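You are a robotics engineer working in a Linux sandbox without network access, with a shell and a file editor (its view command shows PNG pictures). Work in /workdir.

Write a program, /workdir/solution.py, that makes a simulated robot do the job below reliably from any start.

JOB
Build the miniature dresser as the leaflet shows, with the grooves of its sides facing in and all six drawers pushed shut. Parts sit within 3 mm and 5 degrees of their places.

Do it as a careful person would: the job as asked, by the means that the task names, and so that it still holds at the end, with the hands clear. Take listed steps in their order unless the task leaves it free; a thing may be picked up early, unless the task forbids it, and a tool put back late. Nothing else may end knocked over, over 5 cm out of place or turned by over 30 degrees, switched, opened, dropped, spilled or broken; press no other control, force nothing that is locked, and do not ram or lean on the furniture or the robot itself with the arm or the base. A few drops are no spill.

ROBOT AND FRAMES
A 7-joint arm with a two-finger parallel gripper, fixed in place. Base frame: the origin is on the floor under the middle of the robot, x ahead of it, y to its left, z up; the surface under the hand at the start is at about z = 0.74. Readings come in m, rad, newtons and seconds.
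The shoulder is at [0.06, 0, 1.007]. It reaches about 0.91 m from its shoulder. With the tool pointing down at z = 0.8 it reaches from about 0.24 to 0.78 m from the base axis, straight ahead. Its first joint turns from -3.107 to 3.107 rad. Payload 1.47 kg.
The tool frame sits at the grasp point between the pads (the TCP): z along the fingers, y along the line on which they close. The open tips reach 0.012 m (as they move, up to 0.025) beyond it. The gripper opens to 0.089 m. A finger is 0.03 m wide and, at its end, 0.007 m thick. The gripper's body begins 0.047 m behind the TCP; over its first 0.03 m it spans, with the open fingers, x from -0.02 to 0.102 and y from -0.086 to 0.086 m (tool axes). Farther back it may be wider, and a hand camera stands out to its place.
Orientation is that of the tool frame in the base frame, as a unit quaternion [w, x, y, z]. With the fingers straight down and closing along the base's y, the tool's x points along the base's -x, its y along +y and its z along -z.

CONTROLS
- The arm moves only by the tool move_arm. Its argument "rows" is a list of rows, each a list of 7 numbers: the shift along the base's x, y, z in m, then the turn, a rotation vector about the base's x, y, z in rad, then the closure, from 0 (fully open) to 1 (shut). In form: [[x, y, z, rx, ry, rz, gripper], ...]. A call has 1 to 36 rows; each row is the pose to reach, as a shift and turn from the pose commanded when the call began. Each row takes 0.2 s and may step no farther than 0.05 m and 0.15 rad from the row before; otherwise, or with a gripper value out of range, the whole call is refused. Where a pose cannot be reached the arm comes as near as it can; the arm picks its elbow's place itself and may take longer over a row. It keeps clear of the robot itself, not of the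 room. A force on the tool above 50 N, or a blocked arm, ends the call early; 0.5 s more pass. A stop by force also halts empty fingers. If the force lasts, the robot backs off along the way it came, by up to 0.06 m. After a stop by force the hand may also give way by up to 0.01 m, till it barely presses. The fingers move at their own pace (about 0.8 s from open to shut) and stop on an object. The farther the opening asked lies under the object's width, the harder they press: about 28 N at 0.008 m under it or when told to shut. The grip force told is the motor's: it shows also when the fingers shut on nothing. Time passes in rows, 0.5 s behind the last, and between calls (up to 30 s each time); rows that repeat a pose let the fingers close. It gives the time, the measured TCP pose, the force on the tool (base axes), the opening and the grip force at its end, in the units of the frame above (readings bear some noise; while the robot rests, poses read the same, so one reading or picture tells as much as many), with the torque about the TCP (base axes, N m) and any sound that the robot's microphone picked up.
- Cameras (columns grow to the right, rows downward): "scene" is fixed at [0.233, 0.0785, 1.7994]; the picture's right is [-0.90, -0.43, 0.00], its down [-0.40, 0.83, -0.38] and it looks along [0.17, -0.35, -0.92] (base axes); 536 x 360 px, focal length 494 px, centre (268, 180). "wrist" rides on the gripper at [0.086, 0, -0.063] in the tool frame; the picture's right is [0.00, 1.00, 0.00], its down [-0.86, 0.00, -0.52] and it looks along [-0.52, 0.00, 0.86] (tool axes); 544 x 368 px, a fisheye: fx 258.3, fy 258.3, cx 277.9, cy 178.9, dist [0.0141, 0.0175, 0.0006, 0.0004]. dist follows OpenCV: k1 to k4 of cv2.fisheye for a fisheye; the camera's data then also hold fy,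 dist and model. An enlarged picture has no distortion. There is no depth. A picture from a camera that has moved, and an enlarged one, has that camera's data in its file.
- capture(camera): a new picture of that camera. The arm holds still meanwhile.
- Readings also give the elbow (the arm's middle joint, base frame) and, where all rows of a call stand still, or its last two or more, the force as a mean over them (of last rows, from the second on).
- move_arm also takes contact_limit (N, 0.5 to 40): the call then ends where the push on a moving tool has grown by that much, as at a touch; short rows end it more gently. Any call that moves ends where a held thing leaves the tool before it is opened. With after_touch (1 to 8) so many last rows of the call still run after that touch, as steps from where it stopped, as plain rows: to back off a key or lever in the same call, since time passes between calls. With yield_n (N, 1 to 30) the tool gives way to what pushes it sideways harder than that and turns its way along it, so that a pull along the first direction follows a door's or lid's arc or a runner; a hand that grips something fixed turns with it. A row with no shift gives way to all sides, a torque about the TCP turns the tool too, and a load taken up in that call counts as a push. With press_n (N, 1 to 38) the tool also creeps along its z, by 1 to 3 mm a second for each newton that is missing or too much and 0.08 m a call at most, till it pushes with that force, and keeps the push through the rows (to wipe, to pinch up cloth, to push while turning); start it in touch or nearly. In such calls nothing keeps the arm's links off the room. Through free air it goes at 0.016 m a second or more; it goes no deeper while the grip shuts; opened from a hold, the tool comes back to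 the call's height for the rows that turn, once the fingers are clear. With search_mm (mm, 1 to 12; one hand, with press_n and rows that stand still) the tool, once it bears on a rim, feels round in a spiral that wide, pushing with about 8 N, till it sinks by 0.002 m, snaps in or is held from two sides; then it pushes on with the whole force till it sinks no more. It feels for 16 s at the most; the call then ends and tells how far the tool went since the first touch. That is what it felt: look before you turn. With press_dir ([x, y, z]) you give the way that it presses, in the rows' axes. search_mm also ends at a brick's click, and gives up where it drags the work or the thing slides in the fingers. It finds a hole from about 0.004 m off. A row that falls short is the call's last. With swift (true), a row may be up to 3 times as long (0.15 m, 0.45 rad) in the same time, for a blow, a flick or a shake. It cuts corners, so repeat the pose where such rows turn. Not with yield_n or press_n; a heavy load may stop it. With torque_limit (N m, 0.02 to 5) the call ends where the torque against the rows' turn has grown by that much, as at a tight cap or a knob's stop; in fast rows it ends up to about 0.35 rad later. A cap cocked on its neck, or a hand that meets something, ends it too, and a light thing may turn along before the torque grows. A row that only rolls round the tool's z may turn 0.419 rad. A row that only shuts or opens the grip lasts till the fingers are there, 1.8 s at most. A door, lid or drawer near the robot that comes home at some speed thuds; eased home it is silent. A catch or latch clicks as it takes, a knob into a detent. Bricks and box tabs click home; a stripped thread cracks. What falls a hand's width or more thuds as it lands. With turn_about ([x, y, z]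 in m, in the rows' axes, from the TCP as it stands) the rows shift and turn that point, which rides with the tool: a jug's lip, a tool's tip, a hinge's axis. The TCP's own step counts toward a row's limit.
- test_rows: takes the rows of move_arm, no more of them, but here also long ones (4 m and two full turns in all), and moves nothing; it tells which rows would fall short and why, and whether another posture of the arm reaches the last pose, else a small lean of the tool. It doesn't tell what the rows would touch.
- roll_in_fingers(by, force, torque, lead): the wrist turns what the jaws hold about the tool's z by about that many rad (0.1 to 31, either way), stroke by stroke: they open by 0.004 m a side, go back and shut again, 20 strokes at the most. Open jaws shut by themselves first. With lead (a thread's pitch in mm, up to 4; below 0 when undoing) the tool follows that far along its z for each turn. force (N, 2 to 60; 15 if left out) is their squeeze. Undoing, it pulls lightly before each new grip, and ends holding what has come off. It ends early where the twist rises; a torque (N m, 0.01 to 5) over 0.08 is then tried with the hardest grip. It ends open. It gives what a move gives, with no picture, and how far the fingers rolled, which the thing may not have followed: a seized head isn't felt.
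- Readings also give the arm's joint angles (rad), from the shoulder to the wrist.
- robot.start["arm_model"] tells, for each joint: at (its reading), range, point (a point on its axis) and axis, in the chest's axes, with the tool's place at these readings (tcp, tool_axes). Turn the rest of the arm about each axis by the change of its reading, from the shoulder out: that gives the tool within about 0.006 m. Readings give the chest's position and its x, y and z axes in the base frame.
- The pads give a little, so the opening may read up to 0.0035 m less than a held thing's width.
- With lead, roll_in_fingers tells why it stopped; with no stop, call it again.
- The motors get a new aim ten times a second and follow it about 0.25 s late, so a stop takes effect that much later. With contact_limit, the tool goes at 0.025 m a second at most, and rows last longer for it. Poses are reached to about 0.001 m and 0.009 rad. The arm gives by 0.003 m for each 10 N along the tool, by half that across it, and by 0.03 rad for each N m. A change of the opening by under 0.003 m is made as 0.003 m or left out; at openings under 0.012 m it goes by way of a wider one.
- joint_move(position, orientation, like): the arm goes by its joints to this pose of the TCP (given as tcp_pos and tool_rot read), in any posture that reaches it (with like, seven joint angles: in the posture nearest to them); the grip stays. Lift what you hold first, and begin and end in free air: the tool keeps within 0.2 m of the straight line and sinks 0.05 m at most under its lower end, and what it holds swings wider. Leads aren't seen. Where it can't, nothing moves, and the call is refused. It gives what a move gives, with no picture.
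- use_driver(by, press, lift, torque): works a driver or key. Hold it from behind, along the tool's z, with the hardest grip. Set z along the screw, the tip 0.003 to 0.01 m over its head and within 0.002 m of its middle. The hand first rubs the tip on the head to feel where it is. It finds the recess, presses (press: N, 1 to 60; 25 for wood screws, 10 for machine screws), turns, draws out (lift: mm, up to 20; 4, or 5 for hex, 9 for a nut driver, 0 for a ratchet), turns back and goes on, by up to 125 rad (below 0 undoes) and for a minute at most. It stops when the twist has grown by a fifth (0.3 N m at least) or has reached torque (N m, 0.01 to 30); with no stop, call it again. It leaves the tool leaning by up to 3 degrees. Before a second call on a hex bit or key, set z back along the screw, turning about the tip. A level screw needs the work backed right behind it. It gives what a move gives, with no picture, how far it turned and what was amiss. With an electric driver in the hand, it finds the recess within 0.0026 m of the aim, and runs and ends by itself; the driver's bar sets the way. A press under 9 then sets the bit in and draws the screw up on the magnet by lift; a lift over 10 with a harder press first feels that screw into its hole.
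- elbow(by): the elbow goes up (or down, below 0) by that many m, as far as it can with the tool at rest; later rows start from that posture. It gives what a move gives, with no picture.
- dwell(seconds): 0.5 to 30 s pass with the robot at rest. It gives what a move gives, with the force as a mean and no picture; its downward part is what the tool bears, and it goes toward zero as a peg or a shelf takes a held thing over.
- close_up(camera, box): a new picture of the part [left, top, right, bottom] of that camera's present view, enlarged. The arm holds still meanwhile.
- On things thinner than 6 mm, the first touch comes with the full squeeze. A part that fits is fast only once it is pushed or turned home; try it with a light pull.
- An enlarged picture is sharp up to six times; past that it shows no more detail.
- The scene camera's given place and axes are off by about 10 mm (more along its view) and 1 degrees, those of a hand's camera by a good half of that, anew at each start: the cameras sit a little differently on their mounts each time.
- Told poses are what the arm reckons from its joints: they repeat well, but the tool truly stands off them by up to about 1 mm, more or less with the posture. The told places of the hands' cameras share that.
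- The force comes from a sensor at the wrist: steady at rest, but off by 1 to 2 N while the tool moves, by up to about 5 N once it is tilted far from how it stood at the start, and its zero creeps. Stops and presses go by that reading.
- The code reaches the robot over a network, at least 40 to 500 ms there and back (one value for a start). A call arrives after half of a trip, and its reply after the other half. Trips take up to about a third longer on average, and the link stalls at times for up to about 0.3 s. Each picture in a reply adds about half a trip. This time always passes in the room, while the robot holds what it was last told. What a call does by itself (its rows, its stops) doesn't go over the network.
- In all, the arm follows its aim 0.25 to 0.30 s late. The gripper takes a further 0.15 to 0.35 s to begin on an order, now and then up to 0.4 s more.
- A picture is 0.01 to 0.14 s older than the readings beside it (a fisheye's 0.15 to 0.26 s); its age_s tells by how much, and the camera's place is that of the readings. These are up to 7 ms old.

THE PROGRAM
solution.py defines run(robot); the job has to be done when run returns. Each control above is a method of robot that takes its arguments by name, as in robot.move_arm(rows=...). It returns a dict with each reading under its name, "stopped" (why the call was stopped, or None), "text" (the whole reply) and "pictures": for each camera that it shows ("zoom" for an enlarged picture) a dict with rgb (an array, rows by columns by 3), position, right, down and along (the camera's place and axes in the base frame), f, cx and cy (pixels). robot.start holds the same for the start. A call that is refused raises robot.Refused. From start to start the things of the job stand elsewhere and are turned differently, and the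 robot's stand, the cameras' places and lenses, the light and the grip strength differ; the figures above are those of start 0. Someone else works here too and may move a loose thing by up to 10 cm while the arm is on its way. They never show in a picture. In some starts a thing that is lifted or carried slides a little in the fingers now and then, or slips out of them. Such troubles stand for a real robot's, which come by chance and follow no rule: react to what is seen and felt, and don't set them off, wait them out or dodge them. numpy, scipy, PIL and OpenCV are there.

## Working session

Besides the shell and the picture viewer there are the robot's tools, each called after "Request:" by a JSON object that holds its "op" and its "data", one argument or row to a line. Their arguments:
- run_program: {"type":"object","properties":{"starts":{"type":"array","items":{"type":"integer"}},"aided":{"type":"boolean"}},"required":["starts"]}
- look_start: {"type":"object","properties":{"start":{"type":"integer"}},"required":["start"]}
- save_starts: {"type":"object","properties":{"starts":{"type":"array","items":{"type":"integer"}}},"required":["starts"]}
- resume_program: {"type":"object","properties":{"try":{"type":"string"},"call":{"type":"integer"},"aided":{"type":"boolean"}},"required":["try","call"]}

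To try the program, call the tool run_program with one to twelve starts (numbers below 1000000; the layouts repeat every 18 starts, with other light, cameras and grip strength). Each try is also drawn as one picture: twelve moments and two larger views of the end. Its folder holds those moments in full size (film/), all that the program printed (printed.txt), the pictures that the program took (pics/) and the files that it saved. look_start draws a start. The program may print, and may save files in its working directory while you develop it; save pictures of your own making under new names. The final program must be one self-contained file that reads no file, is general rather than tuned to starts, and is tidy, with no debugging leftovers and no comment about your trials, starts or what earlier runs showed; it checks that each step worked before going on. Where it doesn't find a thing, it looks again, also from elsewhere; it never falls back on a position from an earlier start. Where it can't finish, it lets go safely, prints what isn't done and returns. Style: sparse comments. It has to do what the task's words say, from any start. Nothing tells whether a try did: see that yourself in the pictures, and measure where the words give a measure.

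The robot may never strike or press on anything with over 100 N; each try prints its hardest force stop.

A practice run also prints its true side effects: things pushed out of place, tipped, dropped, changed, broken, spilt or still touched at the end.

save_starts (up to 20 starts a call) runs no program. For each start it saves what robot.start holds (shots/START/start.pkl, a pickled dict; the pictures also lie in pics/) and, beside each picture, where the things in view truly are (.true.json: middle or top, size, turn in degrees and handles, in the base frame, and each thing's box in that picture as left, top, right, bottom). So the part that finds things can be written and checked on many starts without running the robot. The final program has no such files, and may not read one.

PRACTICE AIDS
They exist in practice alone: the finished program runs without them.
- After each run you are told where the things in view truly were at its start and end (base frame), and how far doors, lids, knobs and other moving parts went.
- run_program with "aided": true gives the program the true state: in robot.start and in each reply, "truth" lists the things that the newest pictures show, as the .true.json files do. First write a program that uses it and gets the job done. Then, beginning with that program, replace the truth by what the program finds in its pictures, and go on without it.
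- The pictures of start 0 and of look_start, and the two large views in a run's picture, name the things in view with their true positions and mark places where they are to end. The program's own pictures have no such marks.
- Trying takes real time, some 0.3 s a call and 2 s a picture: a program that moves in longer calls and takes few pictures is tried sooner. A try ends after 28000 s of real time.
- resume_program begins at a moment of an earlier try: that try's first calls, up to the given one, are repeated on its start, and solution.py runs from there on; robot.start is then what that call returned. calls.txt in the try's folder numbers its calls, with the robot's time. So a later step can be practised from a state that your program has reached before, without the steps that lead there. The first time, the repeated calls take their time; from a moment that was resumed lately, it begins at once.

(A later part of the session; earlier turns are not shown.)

```bash
cd /workdir; cat src/70_job.py
```

```text
# ---------------------------------------------------------------- the job

class Builder(Planner):
    """Takes the parts and fits them. `place` is the dresser's pose as the last picture had it, which cancels the
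    errors of the arm and the camera."""

    def __init__(self, robot):
        super().__init__(robot)
        self.pick, self.lost, self.place, self.done = None, None, self.site, set()

    # ------------------------------------------------------------ taking and setting down

    def refit(self, part, view, guess):
        part.pose = guess
        if part.kind.thin and abs(guess[2, 2]) > 0.8:
            return self.study(part, view, frame(guess[:3, :3], part.centre), (1.5, 3, 0.6, 4, 0.3, 3))
        return widen(lambda sigma: self.measure(part, [view], sigma), (3, 3, 1.5, 2, 2, 3), (0.62, 0.08, (5, 5, 5, 9, 9, 5)))

    def sight(self, part):
        """Measures a loose part from close by. False if it lies otherwise than was thought."""
        view, was, kind = self.arm.look_at(part.corners, 11), part.pose, part.kind
        fit = self.refit(part, view, was)
        if fit.balance < 0.45:
            # Its edges may be matched in one direction only, with the part some way off along them.
            ways = [(x, 0) for x in (-8, -4, 4, 8)] if kind.thin else [(-14, 0), (14, 0), (0, -14), (0, 14)]
            other = max((self.refit(part, view, was @ shift(*way)) for way in ways), key=lambda f: f.balance)
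            fit = other if other.balance > max(0.45, fit.balance + 0.1) else fit
        part.pose = fit.pose
        if kind.name in ("side", "drawer") and fit.support > 0.35 and not self.identify(part, [view], 8):
            return False
        part.pose = fit.pose
        if fit.support < (0.45 if self.likeness(part, [view]) > 0.25 else 0.65):
            part.pose = was
            raise Trouble(f"the {kind.name} isn't where it was")
        return np.abs(part.corners - apply(was, kind.bulk.corners)).max() < 6 * MM

    def approach(self, pick):
        """Brings the open hand before a part and aims it by sight. False if the pick has to be planned anew."""
        self.pick, pick.part.pose = pick, pick.pose
        self.travel(pick.tool @ shift(z=-STANDOFF), pick.joints)
        self.arm.grip(pick.grasp.width + 2 * pick.room)
        if not self.sight(pick.part):
            return False
        part = pick.part
        if part.kind.name in RACKED and abs(part.pose[2, 2]) > 0.99 and part.corners[:, 2].min() < self.board + 3 * MM:
            self.stands.append(Part(part.kind, part.pose))
        pick.aim(part.pose)
        return True

    def take(self, pick):
        if ready := self.approach(pick):
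            self.grab(pick, *pick.legs())
        return ready

    def drag(self, pick, motions, goal):
        """Presses the fingertips on a flat part and slides it by these motions to the goal."""
        arm = self.arm
        if not self.approach(pick):
            return
        missed = arm.move((pick.tool @ shift(z=-12), 6), (pick.tool @ shift(z=5), 1), touch=3)
        if not missed:
            arm.move(*[(arm.aim, 1)] * 4, *((m @ arm.aim, 3) for m in motions), press_n=7, press_dir=[0, 0, -1])
            pick.part.pose = goal
        arm.go(arm.pose @ shift(z=-STANDOFF), 8)
        if missed:
            raise Trouble(f"the fingers didn't meet the {pick.part.kind.name}")

    def grab(self, pick, *legs):
        """Goes in along these legs, grips and lifts."""
        arm, start = self.arm, self.arm.aim
        if arm.move(*legs, touch=6):
            arm.grip(max(0.0, pick.grasp.width - 9))
            if self.gripping():
                self.held = pick.part
                self.hold = pick.hold = inv(arm.pose) @ legs[-1][0] @ inv(pick.grasp.pose)
                arm.go(shift(z=25) @ arm.aim, 5)
                self.check_hold(10)
                return
            arm.grip(pick.grasp.width + 2 * pick.room)
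        arm.go(start, 8)
        raise Trouble(f"the fingers didn't get hold of the {pick.part.kind.name}")

    def scoop(self, slot, pick):
        """Lays a flat rail over the top's front edge, then tilts it up with one finger and takes it by its faces."""
        part, lift = pick.part, shift(z=-6.5)
        self.set_down(self.site @ LEDGE)
        pick = self.pick = self.choose([Pick(part, self.site @ SCOOPED, grasp, 6, 0) for grasp in SLANTED],
                                       lambda p: self.way_in(slot, part, p.grasp, 0))
        if not pick:
            raise Trouble("it can't be reached from below")
        self.arm.grip(pick.grasp.width + 2 * pick.room)
        self.travel(lift @ pick.tool @ shift(z=-STANDOFF), pick.joints)
        if not self.locate(self.arm.look_at(part.corners, 40), slot):
            raise Trouble("the dresser isn't where it was")
        pick.aim(self.place @ SCOOPED)
        self.grab(pick, (lift @ pick.tool @ shift(z=-30), 8), (lift @ pick.tool, 3), (pick.tool, 2))

    def gripping(self):
        return abs(self.arm.opening - self.pick.grasp.width) < 2.4

    def in_hand(self, view, sigma):
        """Fits the held part. A pose that would leave nothing of it between the pads counts for nothing."""
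        fit = self.study(self.held, view, view.tool @ shift(z=12), sigma)
        x, _, z = apply(inv(view.tool) @ fit.pose, self.held.kind.shape.skin).T / MM
        if not np.any((np.abs(x) < 17) & (z < tip(view.opening) + 1.5)):
            fit.support = fit.evidence = 0.0
        return fit

    def lowered(self, hold, way):
        """A hold after a slide of this many mm down between the pads."""
        return shift(*(-way * self.arm.pose[2, :3] * [1, 0, 1])) @ hold

    def slid(self, view, hold):
        """The best fit for a held part that has slid from this hold."""
        part, fits = self.held, []
        for way in (7, 14, 21, 28):
            part.pose = view.tool @ self.lowered(hold, way)
            part.pose = self.in_hand(view, (4, 1, 3, 1, 0.5 if part.kind.thin else 3, 1)).pose
            fits.append(self.in_hand(view, (1, 1, 1, 1, 0.5, 1)))
        return max(fits, key=lambda f: f.evidence)

    def measure_hold(self, margin, hanging=True):
        """Measures how the held part sits in the fingers. Gives the picture if that shows it."""
        part, kind, pick = self.held, self.held.kind, self.pick
        view = self.arm.look_at(apply(self.arm.pose @ self.hold, kind.shape.corners), margin)
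        # An edge-on view tells little, so each such fit starts from the hold as it was taken, lest errors add up.
        hold = pick.hold if kind.thin else self.hold
        part.pose = view.tool @ hold
        doubts = [(1, 1, 2, 1, 0.8, 1), (0.7, 0.08, (3, 1, 4, 1, 2, 1))] if kind.thin else [
            (0.8, 0.4, 0.7, 0.4, 0.6, 0.6), (0.85, 0.03, (2, 0.4, 2, 0.6, 3, 1)), (0.58, 0.08, (7, 0.5, 7, 1, 10, 1.5))]
        fit = widen(lambda sigma: self.in_hand(view, sigma), *doubts)
        if hanging and fit.support < 0.6:
            other = self.slid(view, hold)
            if other.support > fit.support + (0.04 if kind.thin else 0.1) and other.evidence > fit.evidence + 2:
                fit, pick.hold, pick.slid = other, inv(view.tool) @ other.pose, True
        if fit.support > 0.35:
            self.hold = inv(view.tool) @ fit.pose
        part.pose = view.tool @ self.hold
        return view if fit.support > 0.35 else None

    def check_hold(self, margin, hanging=True):
        """Makes sure of the held part. A thin one that has slid can't be measured well enough, and is taken anew."""
        view, kind = self.measure_hold(margin, hanging), self.held.kind
        if not view or not self.gripping():
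            raise Trouble(f"the {kind.name} isn't seen in the fingers")
        if kind.thin and self.pick.slid:
            raise Trouble(f"the {kind.name} has slid in the fingers")
        return view

    def let_go(self, way=None):
        """Opens the fingers and draws back, along the tool or by this shift."""
        arm, part, self.held = self.arm, self.held, None
        part.pose = arm.pose @ self.hold
        arm.grip(self.pick.grasp.width + 8)
        arm.go(arm.aim @ shift(z=-STANDOFF) if way is None else way @ arm.aim, 8)

    def set_down(self, pose, seed=None, doubt=0, nudges=(0,)):
        """Lowers the held part to this pose, or by `doubt` mm more, until it touches. Where it touches early, as on
        the top of a rack, it is tried farther across by each of the nudges (mm)."""
        arm, tool = self.arm, pose @ inv(self.hold)
        if np.any(np.greater(gap(arm.pose, tool), (27, 5))):
            way = self.strain([shift(z=25) @ tool, tool])
            if not way and seed is None:
                raise Trouble("the place is out of reach")
            self.travel(shift(z=25) @ tool, way.joints if way else seed)
            self.measure_hold(10)
            tool = pose @ inv(self.hold)
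        heights, shape = np.minimum((16, 5), (arm.pose - tool)[2, 3] / MM), self.held.kind.shape
        for nudge in nudges:
            aside = shift(*(nudge * pose[:3, np.argmin(shape.high - shape.low)])) @ tool
            if nudge:
                arm.go(shift(z=4) @ arm.aim, 2)
            arm.move(*((shift(z=z) @ aside, 4) for z in heights), (shift(z=-1.5 - doubt) @ aside, 1), touch=4)
            if (arm.pose - tool)[2, 3] < 7 * MM:
                break
        self.let_go()

    def put_back(self):
        """Returns the held part to its rack, or to where it lay. One that isn't seen may hang lower than it did."""
        pick = self.pick
        if not self.measure_hold(10) and not pick.slid:
            self.hold = self.lowered(pick.hold, 25)
        if pick.rack:
            self.set_down(*pick.rack, doubt=30, nudges=(0, 2, -2, 4, -4))
        else:
            self.set_down(pick.pose, pick.joints, doubt=30)

    def make_room(self, slot):
        """Moves a part to a free place, to take it better or to get it out of the way."""
        wanted = [p for p in self.loose if p.kind is slot.kind]
        centres = [p.centre for p in wanted] + [(self.site @ slot.approach)[:3, 3]]
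        blockers = self.blockers(slot, slot.kind.grasps[0])

        def rank(part):
            return 0.05 * part.moves - (part in blockers) + min(norm(part.centre - c) for c in centres)

        movable = [p for p in self.loose if p in wanted + blockers or p.kind.name == "drawer"]
        for part in sorted((p for p in movable if wanted and p.kind.name != "back" and rank(p) < 0.2), key=rank):
            if found := self.plan_move(slot, part):
                if self.take(found[0]):
                    part.moves += 1
                    self.set_down(found[1])
                return
            if found := part in wanted and self.plan_drag(part, HANDLES.get(part.kind.name, FLAT)):
                part.moves += 1
                self.drag(*found)
                return
        raise Trouble(f"no {slot.kind.name} can be brought to its place")

    # ------------------------------------------------------------ fitting

    def locate(self, view, slot):
        """Takes the dresser's pose from a view. False if the view doesn't show it."""
        fit = self.match(view, slot)
        shown = fit.support > (0.36 if gap(fit.pose, self.place)[0] < 2 else 0.47)
        if shown:
            self.place = fit.pose
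            self.follow(fit.pose)
        return shown

    def tool_for(self, pose):
        return self.place @ pose @ inv(self.hold)

    def outward(self, slot, distance):
        return shift(*(self.site[:3, :3] @ slot.out * distance))

    def standing(self, slot):
        """How far each corner of the held part stands out from its seat (mm)."""
        corners, pose = slot.kind.shape.corners, inv(self.place) @ self.arm.pose @ self.hold
        return (apply(pose, corners) - apply(slot.seat, corners)) @ slot.out / MM

    def gauge(self, slot, hanging):
        """Measures the held part and the dresser in one picture. False if it doesn't show the dresser."""
        return self.locate(self.check_hold(20, hanging=hanging), slot)

    def line_up(self, slot):
        for first in (True, False, False, False):
            if not self.gauge(slot, hanging=first) and first:
                raise Trouble("the dresser isn't where it was")
            goal = self.tool_for(slot.ready)
            length, angle = gap(self.arm.pose, goal)
            self.arm.move((goal, 3), touch=6)
            early = self.standing(slot).min() - slot.stroke
            if self.arm.stopped and not slot.slides and early > 6:
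                self.hold = self.pick.hold = self.lowered(self.hold, early)
                self.pick.slid = True
            elif length < 2.5 and angle < 1.2:
                return

    def feed(self, slot, nudge, *legs):
        self.arm.move(*((self.tool_for(nudge @ pose), pace) for pose, pace in legs), touch=5)
        self.gauge(slot, hanging=False)
        return self.standing(slot)

    def back_out(self, slot, clear):
        """Draws the held part straight out, till it is this far (mm) from engaging."""
        self.arm.go(self.outward(slot, max(0.0, slot.stroke + clear - self.standing(slot).min())) @ self.arm.aim, 2.5)

    def push_in(self, slot, stop):
        """Lines the held part up and feeds it in, backing out for another try where it catches."""
        entry = [(pose, 1) for pose in slot.entry]
        for nudge in slot.nudges:
            self.line_up(slot)
            if slot.slides:
                out = self.feed(slot, nudge, *entry)
                if out.mean() < slot.stroke - 3.5:
                    out = self.feed(slot, nudge, (slot.at(stop), 2))
            else:
                out = self.feed(slot, nudge, *entry, (slot.at(2), 2.5), (slot.at(-1.5), 1))
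            if out.max() < (stop + 9 if slot.slides else 3 if slot.kind.thin else slot.stroke - 5):
                return out.mean()
            self.back_out(slot, 4)
        raise Trouble("it doesn't go in")

    def shut(self, slot, out):
        """Pushes a shelf or drawer home with the fingertips, one each side of the knob."""
        arm, opening = self.arm, 22
        # The higher a drawer lies, the farther the back leans away behind it until `snug` has been at it.
        height, overlap, end = (9, 0, -0.028 * slot.seat[2, 3] / MM) if slot.kind.name == "drawer" else (-1, 3, 0.3)
        for lean in (18, 15, 24):
            tips = shift(0, -24, height) @ DOWN @ turn("y", -lean) @ shift(15, 0, overlap - tip(opening))
            ready, near, flush, home = (self.place @ slot.at(d) @ tips for d in (out + 18, out + 3, min(out, 3), end))
            if way := self.strain([ready, home]):
                arm.grip(opening)
                self.travel(ready, way.joints)
                arm.move((near, 5), (flush, 2.5), (home, 1), touch=9)
                arm.go(shift(z=42) @ self.outward(slot, 28) @ arm.aim, 10)
                arm.grip(72)
                return
        raise Trouble("the fingers can't reach it to push it shut")

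    def snug(self):
        """Drawers drag their shelves in, which tips the back in its groove. One fingertip draws it upright again."""
        arm, opening, slot = self.arm, 80, SLOTS[3]
        tips = min((shift(0, 25.2, 66) @ turn("x", -11) @ shift(y=-opening / 2) @ turn("z", side) @ DOWN
                    @ shift(z=-tip(opening)) for side in (90, 270)), key=lambda t: gap(arm.aim, self.site @ t)[1])
        behind = shift(y=7) @ tips
        if way := self.strain([self.site @ behind @ shift(z=-STANDOFF), self.site @ tips]):
            arm.grip(opening)
            self.travel(self.site @ behind @ shift(z=-STANDOFF), way.joints)
            if self.locate(arm.look_at(self.base.corners, 50), slot):
                if arm.move((self.place @ behind, 5), touch=4):
                    arm.move((self.place @ tips, 1), touch=4)
                    arm.go(self.place @ behind, 3)
                arm.go(arm.aim @ shift(z=-STANDOFF), 8)

    def spot(self, part, view):
        """The pose of a fitted part in the dresser's frame, if the view shows it in or before its place."""
        slot, kind, was = part.slot, part.kind, part.pose
        if slot.slides:
            guesses = [(0, kind.front, (0.4, 4, 0.25, 0.3, 0.3, 0.5))]
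            guesses += [(out, kind.bulk, (0.6, 5, 0.8, 2, 0.5, 1.5)) for out in (12, 24, 36)]
        else:
            guesses = [(0, kind.bulk, (1, 1.5, 1.5, 1.5, 1, 1)), (slot.stroke / 2, kind.bulk, (3, 3, 5, 3, 3, 2))]
        for out, shape, sigma in guesses:
            part.pose = self.place @ slot.at(out)
            fit = self.measure(part, [view], sigma, shape)
            part.pose = was
            if fit.support > (0.6 if out else 0.48) and (slot.slides or fit.balance > 0.33):
                return inv(self.place) @ fit.pose
        return None

    def examine(self, part):
        """How far a fitted part stands out of its place (mm), and whether it sits well. Doubt gets a second look."""
        slot, middle, verdicts = part.slot, part.kind.shape.middle, []
        looks = [(), (0, 20, -20), (-35, 35, -60, 60)]
        for sides in looks[1:] if part.kind.thin else looks:
            if sides and not self.visit(self.vantage(part.centre, 230, side, 12) for side in sides):
                continue
            view = self.arm.look_at(apply(self.site @ slot.seat, part.kind.bulk.corners), 22)
            seen = self.spot(part, view) if self.locate(view, slot) else None
            if seen is not None:
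                offset, angle = (apply(seen, middle) - apply(slot.seat, middle)) / MM, gap(seen, slot.seat)[1]
                out = offset @ slot.out
                sits = -3.2 < out < 2.3 and norm(offset - out * slot.out) < 2.5 and angle < 4
                part.pose = self.site @ (slot.seat if sits and angle < 0.8 else seen)
                verdicts.append((out, sits))
                if sits or slot.slides or len(verdicts) > 1:
                    break
        if not verdicts:
            self.lost = part
            raise Trouble("it isn't seen in its place")
        return verdicts[-1]

    def confirm(self, part):
        """Checks a fitted part. One that slides is pushed again if need be; any other is then taken anew."""
        slot = part.slot
        self.done.discard(slot)
        out, sits = self.examine(part)
        for _ in range(2):
            if slot.slides and out > 1.5:
                self.shut(slot, out)
                out, sits = self.examine(part)
        if not sits:
            part.slot = slot if slot.slides else None
            raise Trouble("it doesn't sit in its place")
        self.done.add(slot)

    def install(self, slot):
        part = self.held
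        way = self.way_in(slot, part, Grasp(inv(self.hold), self.pick.grasp.width), -3)
        if not way:
            raise Trouble("it can't be fitted as it is held")
        self.place = self.site
        self.travel(self.tool_for(slot.approach), way.joints)
        try:
            out = self.push_in(slot, way.stop)
        except (Trouble, self.robot.Refused):
            self.back_out(slot, 18)
            raise
        part.slot = slot
        self.let_go(self.outward(slot, 38) if slot.slides else None)
        if slot.slides:
            self.shut(slot, out)
        part.pose = self.site @ slot.seat

    # ------------------------------------------------------------ the steps

    def step(self, slot):
        """Does the next thing that this slot needs."""
        wanted = [p for p in self.loose if p.kind is slot.kind]
        if fitted := [p for p in self.parts if p.slot is slot]:
            self.confirm(fitted[0])
        elif pick := self.plan(slot, wanted):
            if self.take(pick):
                self.install(slot)
        elif pick := slot.name == "rail" and self.plan_flat(wanted):
            if self.take(pick):
                self.scoop(slot, pick)
                self.install(slot)
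        elif pick := self.plan_rack(wanted):
            if self.take(pick):
                self.put_back()
        else:
            self.make_room(slot)

    def recover(self, slot):
        """Puts back what is still held, and looks again where things may have changed."""
        pick, centre = self.pick, self.arm.pose[:3, 3]
        if self.held and self.gripping():
            self.failed.append(pick.tool)
            self.put_back()
            centre = pick.part.centre
        elif pick and not self.held:
            self.failed.append(pick.tool)
        lost, self.held, self.lost, self.pick = self.held or self.lost, None, None, None
        count = len(self.parts) + (not any(p.kind is slot.kind and p.slot in (None, slot) for p in self.parts))
        if lost:
            self.parts.remove(lost)
        self.review(count, centre)
        self.find_dresser(slot)
        if lost and lost.kind is slot.kind and self.lacking(slot.kind) and len(self.parts) < count:
            lost.slot, lost.pose = slot, self.site @ slot.seat
            self.parts.append(lost)

    def fill(self, slot):
        self.pick, self.failed, self.setbacks, troubled = None, [], 0, False
        for _ in range(20):
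            try:
                if troubled:
                    self.recover(slot)
                troubled = False
                self.step(slot)
            except (Trouble, self.robot.Refused) as trouble:
                print(f"{slot.name}: {trouble}")
                self.setbacks, troubled = self.setbacks + 1, True
            if slot in self.done or self.setbacks > 6:
                break
        if slot not in self.done:
            raise Trouble(f"the {slot.name} couldn't be fitted")

    def prepare(self):
        for last in (False, False, True):
            try:
                self.find_base()
                self.calibrate()
                break
            except Trouble:
                if last:
                    raise
        self.review(len(SLOTS))
        self.note_racks()

    def assemble(self):
        """Fills the slots in the leaflet's order, then checks the drawers once more from the front."""
        for slot in SLOTS:
            if slot not in self.done:
                self.fill(slot)
        with contextlib.suppress(Trouble):
            self.snug()
        self.visit(self.vantage(apply(self.site, np.array([0, -27, 45]) * MM), 220, side, 12) for side in (0, 20, -20))
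        for slot in SLOTS:
            if slot.kind.name == "drawer":
                self.fill(slot)

    def build(self):
        self.prepare()
        self.assemble()

    def withdraw(self):
        """Sets down what is still held, and takes the hand well clear."""
        if self.held and self.gripping():
            try:
                self.put_back()
            except Trouble:
                if self.held:
                    self.arm.move((shift(z=-350) @ self.arm.aim, 5), touch=4)
                    self.let_go()
        self.held = None
        self.overlook(self.base.centre, 380)


def run(robot):
    builder = Builder(robot)
    for task in (builder.build, builder.withdraw):
        try:
            task()
        except (Trouble, robot.Refused) as trouble:
            print(f"Stopped: {trouble}.")
    undone = [slot.name for slot in SLOTS if slot not in builder.done]
    print(f"Not done: {', '.join(undone)}." if undone else "The dresser is built and its drawers are shut.")
```

```bash
cd /workdir; cat src/30_vision.py src/35_search.py src/40_arm.py
```

```text
# ---------------------------------------------------------------- pictures

class View:
    """A picture with its camera's pose in the base frame and, for the wrist camera, the tool's."""

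    def __init__(self, picture, tool=None, opening=0.0):
        self.rgb, self.tool, self.opening = picture["rgb"], tool, opening
        self.f, self.centre = picture["f"], np.array([picture["cx"], picture["cy"]]) - 0.5
        self.fisheye = np.array(picture["dist"]) if picture.get("model") == "fisheye" else None
        rot = Rotation.from_matrix(np.c_[picture["right"], picture["down"], picture["along"]]).as_matrix()
        self.told = self.pose = frame(rot, picture["position"])
        self.size = np.array(self.rgb.shape[1::-1])
        self.smooth = cv2.GaussianBlur(self.rgb.astype(np.float32), (0, 0), 0.7)

    def mounted(self, error):
        """The camera's pose once the error of its mount (tool frame) is allowed for."""
        return self.tool @ error @ inv(self.tool) @ self.told

    def pixels(self, points):
        """Pixels of points given in the camera's frame."""
        if self.fisheye is None:
            return points[:, :2] / points[:, 2:].clip(1e-3) * self.f + self.centre
        r = norm(points[:, :2], axis=1).clip(1e-9)
        t = np.arctan2(r, points[:, 2])
        t = t * (1 + sum(k * t ** (2 * i + 2) for i, k in enumerate(self.fisheye)))
        return points[:, :2] * (t / r)[:, None] * self.f + self.centre

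    def project(self, points):
        return self.pixels(apply(inv(self.pose), np.atleast_2d(points)))

    def within(self, pixels, margin=3):
        ok = ((pixels > margin) & (pixels < self.size - 1 - margin)).all(axis=-1)
        if self.fisheye is not None:
            ok &= norm(pixels - self.centre, axis=-1) < 1.05 * self.f
        return ok

    def sample(self, pixels):
        flat = pixels.reshape(pixels.shape[0], -1, 2).astype(np.float32)
        colours = cv2.remap(self.smooth, flat, None, cv2.INTER_LINEAR, borderMode=cv2.BORDER_REPLICATE)
        return colours.reshape(*pixels.shape[:-1], 3)


class Trace:
    """The visible edge pieces of a shape in one view, with the picture's edges found across each."""

    def __init__(self, view, shape, seen_from, covers, reach):
        self.view, self.reach = view, reach
        eye = inv(seen_from)[:3, 3]
        pixels = view.pixels(apply(seen_from, shape.points))
        step = view.pixels(apply(seen_from, shape.points + MM * shape.along)) - pixels
        scale = norm(step, axis=1)
        stride = np.round(7 / scale.clip(0.3)).clip(1).astype(int)
        index = np.flatnonzero((shape.rank % stride == 0) & (scale > 0.25) & view.within(pixels))
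        index = index[~shape.hides(eye, shape.points[index])]
        for other, seen in covers:
            back = inv(seen)
            index = index[~other.hides(back[:3, 3], apply(back @ seen_from, shape.points[index]))]
        self.points, self.pixels = shape.points[index], pixels[index]
        self.group = shape.group[index]
        tangent = step[index] / scale[index, None]
        self.normal = tangent[:, ::-1] * [-1, 1]
        beyond = np.einsum("nkd,nd->nk", shape.around[index], self.points - eye).argmax(axis=1)
        outline = ~shape.wood[index, beyond]
        self.weight = np.where(outline, 1.0, np.interp(shape.bend[index], (20, 28, 50, 55), (0.02, 0.35, 0.35, 0.6)))
        self.weight *= np.where(shape.wood[index].mean(axis=1) > 0.5, 0.4, 1.0)
        self.weight *= np.minimum(1, (shape.length * scale)[index] / 5)
        apart = self.pixels[:, None] - self.pixels
        in_line = (np.abs((apart * self.normal).sum(axis=2)) < 1.5) & (np.abs(self.normal @ self.normal.T) > 0.97)
        self.weight /= (in_line * (1 - norm(apart, axis=2) / 7).clip(0)).sum(axis=1).clip(1)
        self.pull = self.weight * shape.stress[self.group]
        self.strength = self.place = np.zeros((0, 2 * reach + 1))
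        if len(index):
            self.scan(tangent, np.minimum(3.0, 0.5 * (scale * stride)[index]))

    def scan(self, tangent, half):
        offsets = np.arange(-self.reach - 2, self.reach + 3)
        grid = (self.pixels[:, None, None] + offsets[:, None, None] * self.normal[:, None, None]
                + np.linspace(-1, 1, 5)[:, None] * (tangent * half[:, None])[:, None, None])
        colour = self.view.sample(grid).mean(axis=2)
        slope = norm(colour[:, 2:] - colour[:, :-2], axis=2)
        level = (colour[:, 2:] + colour[:, :-2]).mean(axis=2) / 2
        left, mid, right = slope[:, :-2], slope[:, 1:-1], slope[:, 2:]
        contrast = (mid - 1.5).clip(0) / (level[:, 1:-1] + 25)
        peak = (mid > left) & (mid >= right) & self.view.within(grid[:, 2:-2, 2], 1)
        self.strength = peak * contrast ** 2 / (contrast ** 2 + 0.09 ** 2)
        self.place = offsets[2:-2] + peak * 0.5 * (right - left) / (2 * mid - left - right).clip(1e-6)

    def offsets(self, seen_from):
        return ((self.view.pixels(apply(seen_from, self.points)) - self.pixels) * self.normal).sum(axis=1)


class Fit:
    """Fits parameters to pictures. Each sight is (view, shape, parameters -> pose in the camera, covers)."""

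    def __init__(self, sights, sigma, start=None, search=True):
        self.sights, self.sigma = sights, np.asarray(sigma, float)
        self.d = np.zeros(len(self.sigma)) if start is None else np.array(start, float)
        self.support = self.balance = self.evidence = 0.0
        if search and self.trace(None):
            self.search()
            if self.trace(6):
                self.search(0.25)
        for widths in ((2.5, 1.8, 1.3), (1.3, 1.0, 0.8, 0.8)):
            if self.trace(7):
                for width in widths:
                    self.refine(width)

    def trace(self, reach):
        """Looks across the edges as they now lie, and takes their motion as linear in the parameters."""
        traces, rates = [], []
        nudges = 0.01 * np.diag(self.sigma)
        if not self.sights or reach is None and not self.trace(1):
            return False
        if reach is None:
            reach = int(np.clip(3 * np.percentile(norm(self.rate, axis=1), 90), 6, 90))
        for view, shape, seen_from, covers in self.sights:
            t = Trace(view, shape, seen_from(self.d), covers, reach)
            traces.append(t)
            rates.append(np.transpose([t.offsets(seen_from(self.d + n)) for n in nudges]) * 100)
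        self.traces, self.reach, self.rate, self.at = traces, reach, np.vstack(rates), self.d / self.sigma
        self.strength, self.place, self.weight, self.pull, self.group = (
            np.concatenate(column) for column in zip(*((t.strength, t.place, t.weight, t.pull, t.group) for t in traces)))
        self.count = len(self.weight)
        return self.count >= 8

    def table(self, width):
        """For each edge piece and offset, how well a picture edge bears it out."""
        best = self.strength.copy()
        for k in range(1, int(2.5 * width) + 1):
            fade = np.exp(-0.5 * (k / width) ** 2)
            best[:, k:] = np.maximum(best[:, k:], fade * self.strength[:, :-k])
            best[:, :-k] = np.maximum(best[:, :-k], fade * self.strength[:, k:])
        return np.pad(best * self.pull[:, None], ((0, 0), (1, 1))).astype(np.float32)

    def search(self, size=1.0):
        """Random search that narrows down on several of its best guesses at once."""
        rng = np.random.default_rng(0)
        rows = np.arange(0, self.count, 1 + self.count // 350)
        rate, n = self.rate[rows], len(self.at)
        gain, axes = np.linalg.eigh(rate.T @ rate / len(rows))
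        pixels = np.sqrt(gain.clip(1e-9))
        width = max(1.0, min(self.reach / 8, size * pixels.max() / 2.5))
        steps = np.minimum(1.3 * size, self.reach / 2 / pixels)
        seeds, each = self.at[None], 6000
        while True:
            guesses = seeds[:, None] + (rng.normal(size=(len(seeds), each, n)) * steps) @ axes.T
            guesses = np.vstack([seeds, guesses.reshape(-1, n)])
            cells = np.rint((guesses - self.at) @ rate.T).astype(int).clip(-self.reach - 1, self.reach + 1)
            score = self.table(width)[rows, cells + self.reach + 1].sum(axis=1) / self.pull[rows].sum()
            order = np.argsort(0.004 * (guesses ** 2).sum(axis=1) - score)[:300]
            seeds = guesses[order[:1]]
            for g in guesses[order]:
                if len(seeds) < 10 and norm((seeds - g) @ axes * pixels, axis=1).min() > 1.5 * width:
                    seeds = np.vstack([seeds, g])
            if width < 0.8:
                break
            steps, each, width = np.minimum(0.7 * size, 0.8 * width / pixels), 350, 0.75 * width
        self.d = seeds[0] * self.sigma

    def refine(self, width):
        x = self.d / self.sigma
        miss = self.place - (self.rate @ (x - self.at))[:, None]
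        vote = self.strength * np.exp(-0.5 * (miss / width) ** 2)
        best = np.arange(self.count), vote.argmax(axis=1)
        miss, vote = miss[best], vote[best]
        w = vote * self.pull / 2.0 ** 2
        information = self.rate.T @ (self.rate * w[:, None]) + np.eye(len(x))
        self.d = (x + np.linalg.solve(information, self.rate.T @ (w * miss) - x)) * self.sigma
        self.support = float(vote @ self.weight / self.weight.sum())
        self.evidence = float((np.sqrt(vote) - 0.4) @ self.weight)
        votes, totals = (np.bincount(self.group, w, 3) for w in (vote * self.weight, self.weight))
        self.balance = float(np.exp(np.log((votes + 0.5) / (totals + 3)).mean()))


def widen(fit, sigma, *stages):
    """Fits with narrow doubt, then with that of each stage (below, margin, sigma) if the support is below its mark.

    A wider fit is kept only if it does better by the margin.
    """
    best = fit(sigma)
    for below, margin, wider in stages:
        if best.support < below and (other := fit(wider)).support > best.support + margin:
            best = other
    return best


# ---------------------------------------------------------------- finding things

def resting(shape, rot, lift=0.0):
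    """The pose of a shape that rests with this turn on the board, or this far (mm) above it."""
    x, y, _ = apply(rot, shape.middle)
    return frame(pos=(-x, -y, (BOARD + lift) * MM - apply(rot, shape.corners)[:, 2].min())) @ rot


class Template:
    """A resting shape's edges as seen from above, in three groups by their direction."""

    LAYER = 4.5

    def __init__(self, shape, rot, lift=0.0):
        self.rest = resting(shape, rot, lift)
        eyes = [apply(inv(self.rest), np.array([0.13 * np.cos(a), 0.13 * np.sin(a), 0.33])) for a in np.arange(8) * 0.785]
        index = np.flatnonzero((shape.rank % (6 if shape.radius > 0.05 else 5) == 0) & (shape.bend > 40))
        seen = np.mean([~shape.hides(eye, shape.points[index]) for eye in eyes], axis=0)
        seen *= np.where(shape.wood[index].mean(axis=1) > 0.5, 0.4, 1.0)
        index, seen = index[seen > 0.3], seen[seen > 0.3]
        points, along = apply(self.rest, shape.points[index]) / MM, shape.along[index] @ rot[:3, :3].T
        self.upright = np.abs(along[:, 2]) > 0.8
        layer = (points[:, 2] - BOARD) / self.LAYER
        self.layer = np.rint(np.where(self.upright, 4 * np.rint(layer / 4), layer)).astype(int)
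        self.points, self.angle = points[:, :2], np.arctan2(along[:, 1], along[:, 0])
        self.group = np.abs(along).argmax(axis=1)
        totals = np.bincount(self.group, seen, 3)
        self.weight, self.power = seen / totals[self.group], np.sqrt(totals) / np.sqrt(totals).sum()
        self.radius = norm(self.points, axis=1).max()


class Chart:
    """The edges of several views laid onto level planes over an area (mm, in the frame `home`)."""

    def __init__(self, views, home, area, pitch=2.0):
        self.views, self.home, self.pitch, self.layers = views, home, pitch, {}
        self.xs, self.ys = (np.arange(a, b, pitch) for a, b in area)
        self.tensors = [self.tensor(view) for view in views]

    def tensor(self, view):
        """For each pixel: how surely it lies on an edge, times the edge's direction; and whether it counts."""
        height = view.pose[2, 3] - self.home[2, 3]
        scale = view.f * MM * max(0.5, -view.pose[2, 2]) / height
        light = np.log(view.smooth + 25)
        gx, gy = (cv2.Sobel(light, cv2.CV_32F, *order, scale=0.25) for order in ((1, 0), (0, 1)))
        tensor = np.dstack([(a * b).mean(axis=2) for a, b in ((gx, gx), (gx, gy), (gy, gy))])
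        tensor /= tensor[..., :1] + tensor[..., 2:] + 0.07 ** 2
        tensor = cv2.GaussianBlur(tensor, (0, 0), max(0.4, 0.45 * self.pitch * scale))
        valid = view.within(np.dstack(np.meshgrid(*map(np.arange, view.size)))).astype(np.uint8)
        for solid in Hand.at(view.opening).shown.solids if view.tool is not None else ():
            outline = view.project(apply(view.tool, solid.points)).clip(-3000, 3000).astype(np.int32)
            cv2.fillConvexPoly(valid, cv2.convexHull(outline), 0)
        return np.dstack([tensor, cv2.erode(valid, np.ones((7, 7)))]).astype(np.float32)

    def layer(self, index):
        """Evidence at one height: for level edges (two maps, by twice their angle) and for upright ones."""
        if index not in self.layers:
            x, y = np.meshgrid(self.xs, self.ys)
            points = np.stack([x, y, 0 * x + BOARD + index * Template.LAYER], axis=-1) * MM
            total, count = np.zeros((3, *x.shape), np.float32), 0.1
            for view, tensor in zip(self.views, self.tensors):
                pixels = view.project(apply(self.home, points.reshape(-1, 3))).reshape(*x.shape, 2)
                pixels = pixels.clip(-1e4, 1e4).astype(np.float32)
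                a, b, c, valid = np.moveaxis(cv2.remap(tensor, pixels, None, cv2.INTER_LINEAR), -1, 0)
                (uy, vy), (ux, vx) = (np.moveaxis(np.gradient(pixels, axis=k), -1, 0) for k in (0, 1))
                xx, xy, yy = (a * p * r + b * (p * s + q * r) + c * q * s
                              for p, q, r, s in ((ux, vx, ux, vx), (ux, vx, uy, vy), (uy, vy, uy, vy)))
                gain = valid * (a + c) / (xx + yy + 1e-9)
                cos, sin = (yy - xx) * gain, -2 * xy * gain
                eye = apply(inv(self.home), view.pose[:3, 3]) / MM
                ray = 2 * np.arctan2(y - eye[1], x - eye[0])
                total += [cos, sin, cos * np.cos(ray) + sin * np.sin(ray)]
                count = count + valid
            self.layers[index] = (total / count).astype(np.float32)
        return self.layers[index]

    def find(self, template, count):
        """The best places for a template, as (score, pose)."""
        edge = int(template.radius / self.pitch) + 2
        maps = {k: np.pad(self.layer(k), ((0, 0), (edge, edge), (edge, edge))) for k in set(template.layer)}
        rows, columns = len(self.ys), len(self.xs)
        best, yaws = np.full((rows, columns), -1, np.float32), np.zeros((rows, columns))
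        for yaw in np.linspace(0, 2 * np.pi, 4 * int(template.radius / self.pitch + 1), endpoint=False):
            rot = np.array([[np.cos(yaw), -np.sin(yaw)], [np.sin(yaw), np.cos(yaw)]])
            cells = np.rint(template.points @ rot.T / self.pitch).astype(int) + edge
            angle = 2 * (template.angle + yaw)
            gains = np.c_[np.cos(angle), np.sin(angle), 0 * angle]
            gains = np.where(template.upright[:, None], [0, 0, 1], gains) * template.weight[:, None]
            sums = np.zeros((3, rows, columns), np.float32)
            for (i, j), layer, gain, group in zip(cells, template.layer, gains, template.group):
                for k in np.flatnonzero(np.abs(gain) > 0.1 * np.abs(gain).max()):
                    cv2.scaleAdd(maps[layer][k, j:j + rows, i:i + columns], gain[k], sums[group], sums[group])
            score = np.exp(np.tensordot(template.power.astype(np.float32), np.log(sums.clip(0.01)), 1))
            yaws[score > best] = yaw
            best = np.maximum(best, score)
        found = []
        for _ in range(count):
            j, i = np.unravel_index(best.argmax(), best.shape)
            pose = self.home @ shift(self.xs[i], self.ys[j]) @ turn("z", yaws[j, i] / DEG) @ template.rest
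            found.append((float(best[j, i]), pose))
            cv2.circle(best, (int(i), int(j)), int(22 / self.pitch), -1, -1)
        return found


# ---------------------------------------------------------------- the arm

class Trouble(Exception):
    """A step didn't work out; the caller looks again and retries."""


class Chain:
    """The arm's kinematics, for choosing postures."""

    def __init__(self, start):
        model = start["arm_model"]
        chest = frame(np.transpose(start["chest axes"]), start["chest position"])
        self.at, (self.low, self.high) = np.array(model["at"]), np.transpose(model["range"])
        self.points, self.axes = apply(chest, np.array(model["point"])), np.array(model["axis"]) @ chest[:3, :3].T
        self.axes /= norm(self.axes, axis=1)[:, None]
        self.tool = chest @ frame(Rotation.from_matrix(np.transpose(model["tool_axes"])).as_matrix(), model["tcp"])
        self.shoulder = self.points[0]

    def forward(self, joints):
        m, points, axes = np.eye(4), [], []
        for point, axis, angle in zip(self.points, self.axes, joints - self.at):
            points.append(apply(m, point))
            axes.append(m[:3, :3] @ axis)
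            rot = cv2.Rodrigues(axis * angle)[0]
            m = m @ frame(rot, point - rot @ point)
        return m @ self.tool, np.array(points), np.array(axes)

    def solve(self, goal, seed):
        """Joints for the pose, with the elbow as upright as the limits allow; None if out of reach."""
        low, high = self.low + 0.1, self.high - 0.1
        # The arm bridges the small gap in its wrist's roll by itself, with a swing of the elbow.
        low[3], low[6], high[6] = 0.62, -3.19, 3.19
        q, lean = np.clip(seed, low, high), 0.004 * np.array([0, 0, 1, 0, 0.5, 0, 0])
        for _ in range(40):
            pose, points, axes = self.forward(q)
            miss = np.r_[goal[:3, 3] - pose[:3, 3], 0.3 * cv2.Rodrigues(goal[:3, :3] @ pose[:3, :3].T)[0][:, 0]]
            rates = np.vstack([np.cross(axes, pose[:3, 3] - points).T, 0.3 * axes.T, np.diag(lean)])
            wanted, free = np.r_[miss, -lean * q], np.ones(7, bool)
            for _ in range(3):
                j = rates * free
                d = np.linalg.solve(j.T @ j + 1e-4 * np.eye(7), j.T @ wanted)
                stuck = free & ((q <= low) & (d < 0) | (q >= high) & (d > 0))
                if not stuck.any():
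                    break
                free &= ~stuck
            q = np.clip(q + d * min(1.0, 0.5 / max(np.abs(d).max(), 1e-9)), low, high)
            if np.abs(d).max() < 3e-3:
                break
        near_body = q[0] > 1.8 and q[1] > 0.75
        return q if norm(miss) < 2 * MM and abs(q[2]) < 1.3 and not near_body else None

    def postures(self, goal):
        wrist = goal[:3, 3] - 0.25 * goal[:3, 2] - self.shoulder
        if norm(wrist) > 0.75:
            return []
        seed = np.array([np.arctan2(wrist[1], wrist[0]), 0, 0, 1.6, 0, 1.5, 0])
        x = self.forward(seed)[0][:3, :3].T @ goal[:3, 0]
        roll = np.arctan2(x[1], x[0])
        rolls = [roll] if abs(roll) < 2.4 else [roll, roll - np.sign(roll) * 2 * np.pi]
        found = [self.solve(goal, np.r_[seed[:6], r]) for r in rolls]
        return sorted((q for q in found if q is not None), key=lambda q: abs(q[2]) + 0.5 * abs(q[6]))

    def line(self, first, last, shares):
        """The tool's poses on the direct way between two postures."""
        return [self.forward(first + s * (last - first))[0] for s in shares]

    def sweep(self, first, last):
        """The poses between the ends of that way, a row apart at the most."""
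        shares = np.linspace(0, 1, 21)
        poses = self.line(first, last, shares)
        rows = np.cumsum([0] + [max(np.divide(gap(a, b), (40, 7.6))) for a, b in zip(poses, poses[1:])])
        return self.line(first, last, np.interp(np.linspace(0, rows[-1], int(rows[-1]) + 2), rows, shares)[1:-1])


def apart(a, b):
    """How much two postures differ, leaving aside turns of two joints that cancel each other."""
    d = a - b
    return np.abs([d[0] + d[2], d[1], d[3], d[5], d[4] + d[6]]).max()


def between(a, b, share):
    rot = cv2.Rodrigues(rotvec(b @ inv(a)) * share)[0]
    return frame(rot @ a[:3, :3], a[:3, 3] + (b[:3, 3] - a[:3, 3]) * share)


class Arm:
    def __init__(self, robot):
        self.robot, self.chain = robot, Chain(robot.start)
        self.closure, self.mount, self.lens = 0.0, np.eye(4), View(robot.start["pictures"]["wrist"])
        self.read(robot.start)
        self.aim = self.pose

    def read(self, reply):
        w, x, y, z = reply["tool_rot"]
        self.pose = frame(Rotation.from_quat([x, y, z, w]).as_matrix(), reply["tcp_pos"])
        self.opening, self.joints = reply["gripper_width"] / MM, np.array(reply["joint angles"])
        self.stopped = reply["stopped"]

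    def move(self, *legs, touch=None, **options):
        """Straight moves; a leg is (pose, mm for each row). True if the last pose was reached."""
        path, last = [], self.aim
        for goal, pace in legs:
            length, angle = gap(last, goal)
            count = max(1, int(np.ceil(max(length / pace, angle / min(8.4, max(1.0, 0.4 * pace))))))
            path += [between(last, goal, (k + 1) / count) for k in range(count)]
            last = goal
        options |= {"contact_limit": float(touch)} if touch else {}
        while path:
            part = list(itertools.takewhile(lambda p: gap(self.aim, p)[1] < 150, path[:36]))
            path = path[len(part):]
            rows = [[*(p[:3, 3] - self.aim[:3, 3]), *rotvec(p @ inv(self.aim)), self.closure] for p in part]
            self.read(self.robot.move_arm(rows=np.array(rows).tolist(), **options))
            self.aim = part[-1]
            length, angle = gap(self.aim, self.pose)
            if self.stopped or length > 5 or angle > 2.5:
                self.aim = self.pose
                return False
        return True

    def go(self, goal, pace=30):
        """A straight move through free air, made good once if it falls short."""
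        if not self.move((goal, pace)) and (self.stopped or not self.move((goal, pace))):
            raise Trouble(f"the arm didn't get there ({self.stopped or 'out of reach'})")

    def grip(self, opening):
        self.closure = float(np.clip(1 - opening / 88.9, 0, 1))
        self.move((self.aim, 1))

    def repose(self, joints):
        """Takes up the posture nearest to these joints, with the tool's pose unchanged."""
        x, y, z, w = Rotation.from_matrix(self.aim[:3, :3]).as_quat().tolist()
        try:
            self.read(self.robot.joint_move(position=self.aim[:3, 3].tolist(), orientation=[w, x, y, z],
                                            like=joints.tolist()))
        except self.robot.Refused:
            return
        if self.stopped:
            self.aim = self.pose
            raise Trouble(f"the arm was stopped ({self.stopped})")

    def view(self, picture):
        view = View(picture, self.pose, self.opening)
        view.pose = view.mounted(self.mount)
        return view

    def settle(self):
        self.read(self.robot.dwell(seconds=0.5))
        length, angle = gap(self.aim, self.pose)
        if length > 1.2 or angle > 0.7:
            self.aim = self.pose

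    def zoom(self, middle, half):
        half = np.minimum(np.clip(half, 46, 170), np.minimum(middle, self.lens.size - middle))
        area = np.rint(np.r_[middle - half, middle + half]).astype(int).tolist()
        return self.view(self.robot.close_up(camera="wrist", box=area)["pictures"]["zoom"])

    def look(self):
        """A wide picture of what lies before the wrist camera."""
        self.settle()
        return self.zoom(self.lens.centre, 135)

    def look_at(self, points, margin=6):
        """An enlarged wrist picture of these points, with a margin in mm."""
        self.settle()
        seen = apply(inv(self.pose @ self.mount @ CAMERA), points)
        pixels = self.lens.pixels(seen).clip([4, 4], self.lens.size - [5, 24])
        return self.zoom((pixels.min(axis=0) + pixels.max(axis=0)) / 2,
                         np.ptp(pixels, axis=0).max() / 2 + self.lens.f * margin * MM / norm(seen, axis=1).min())
```

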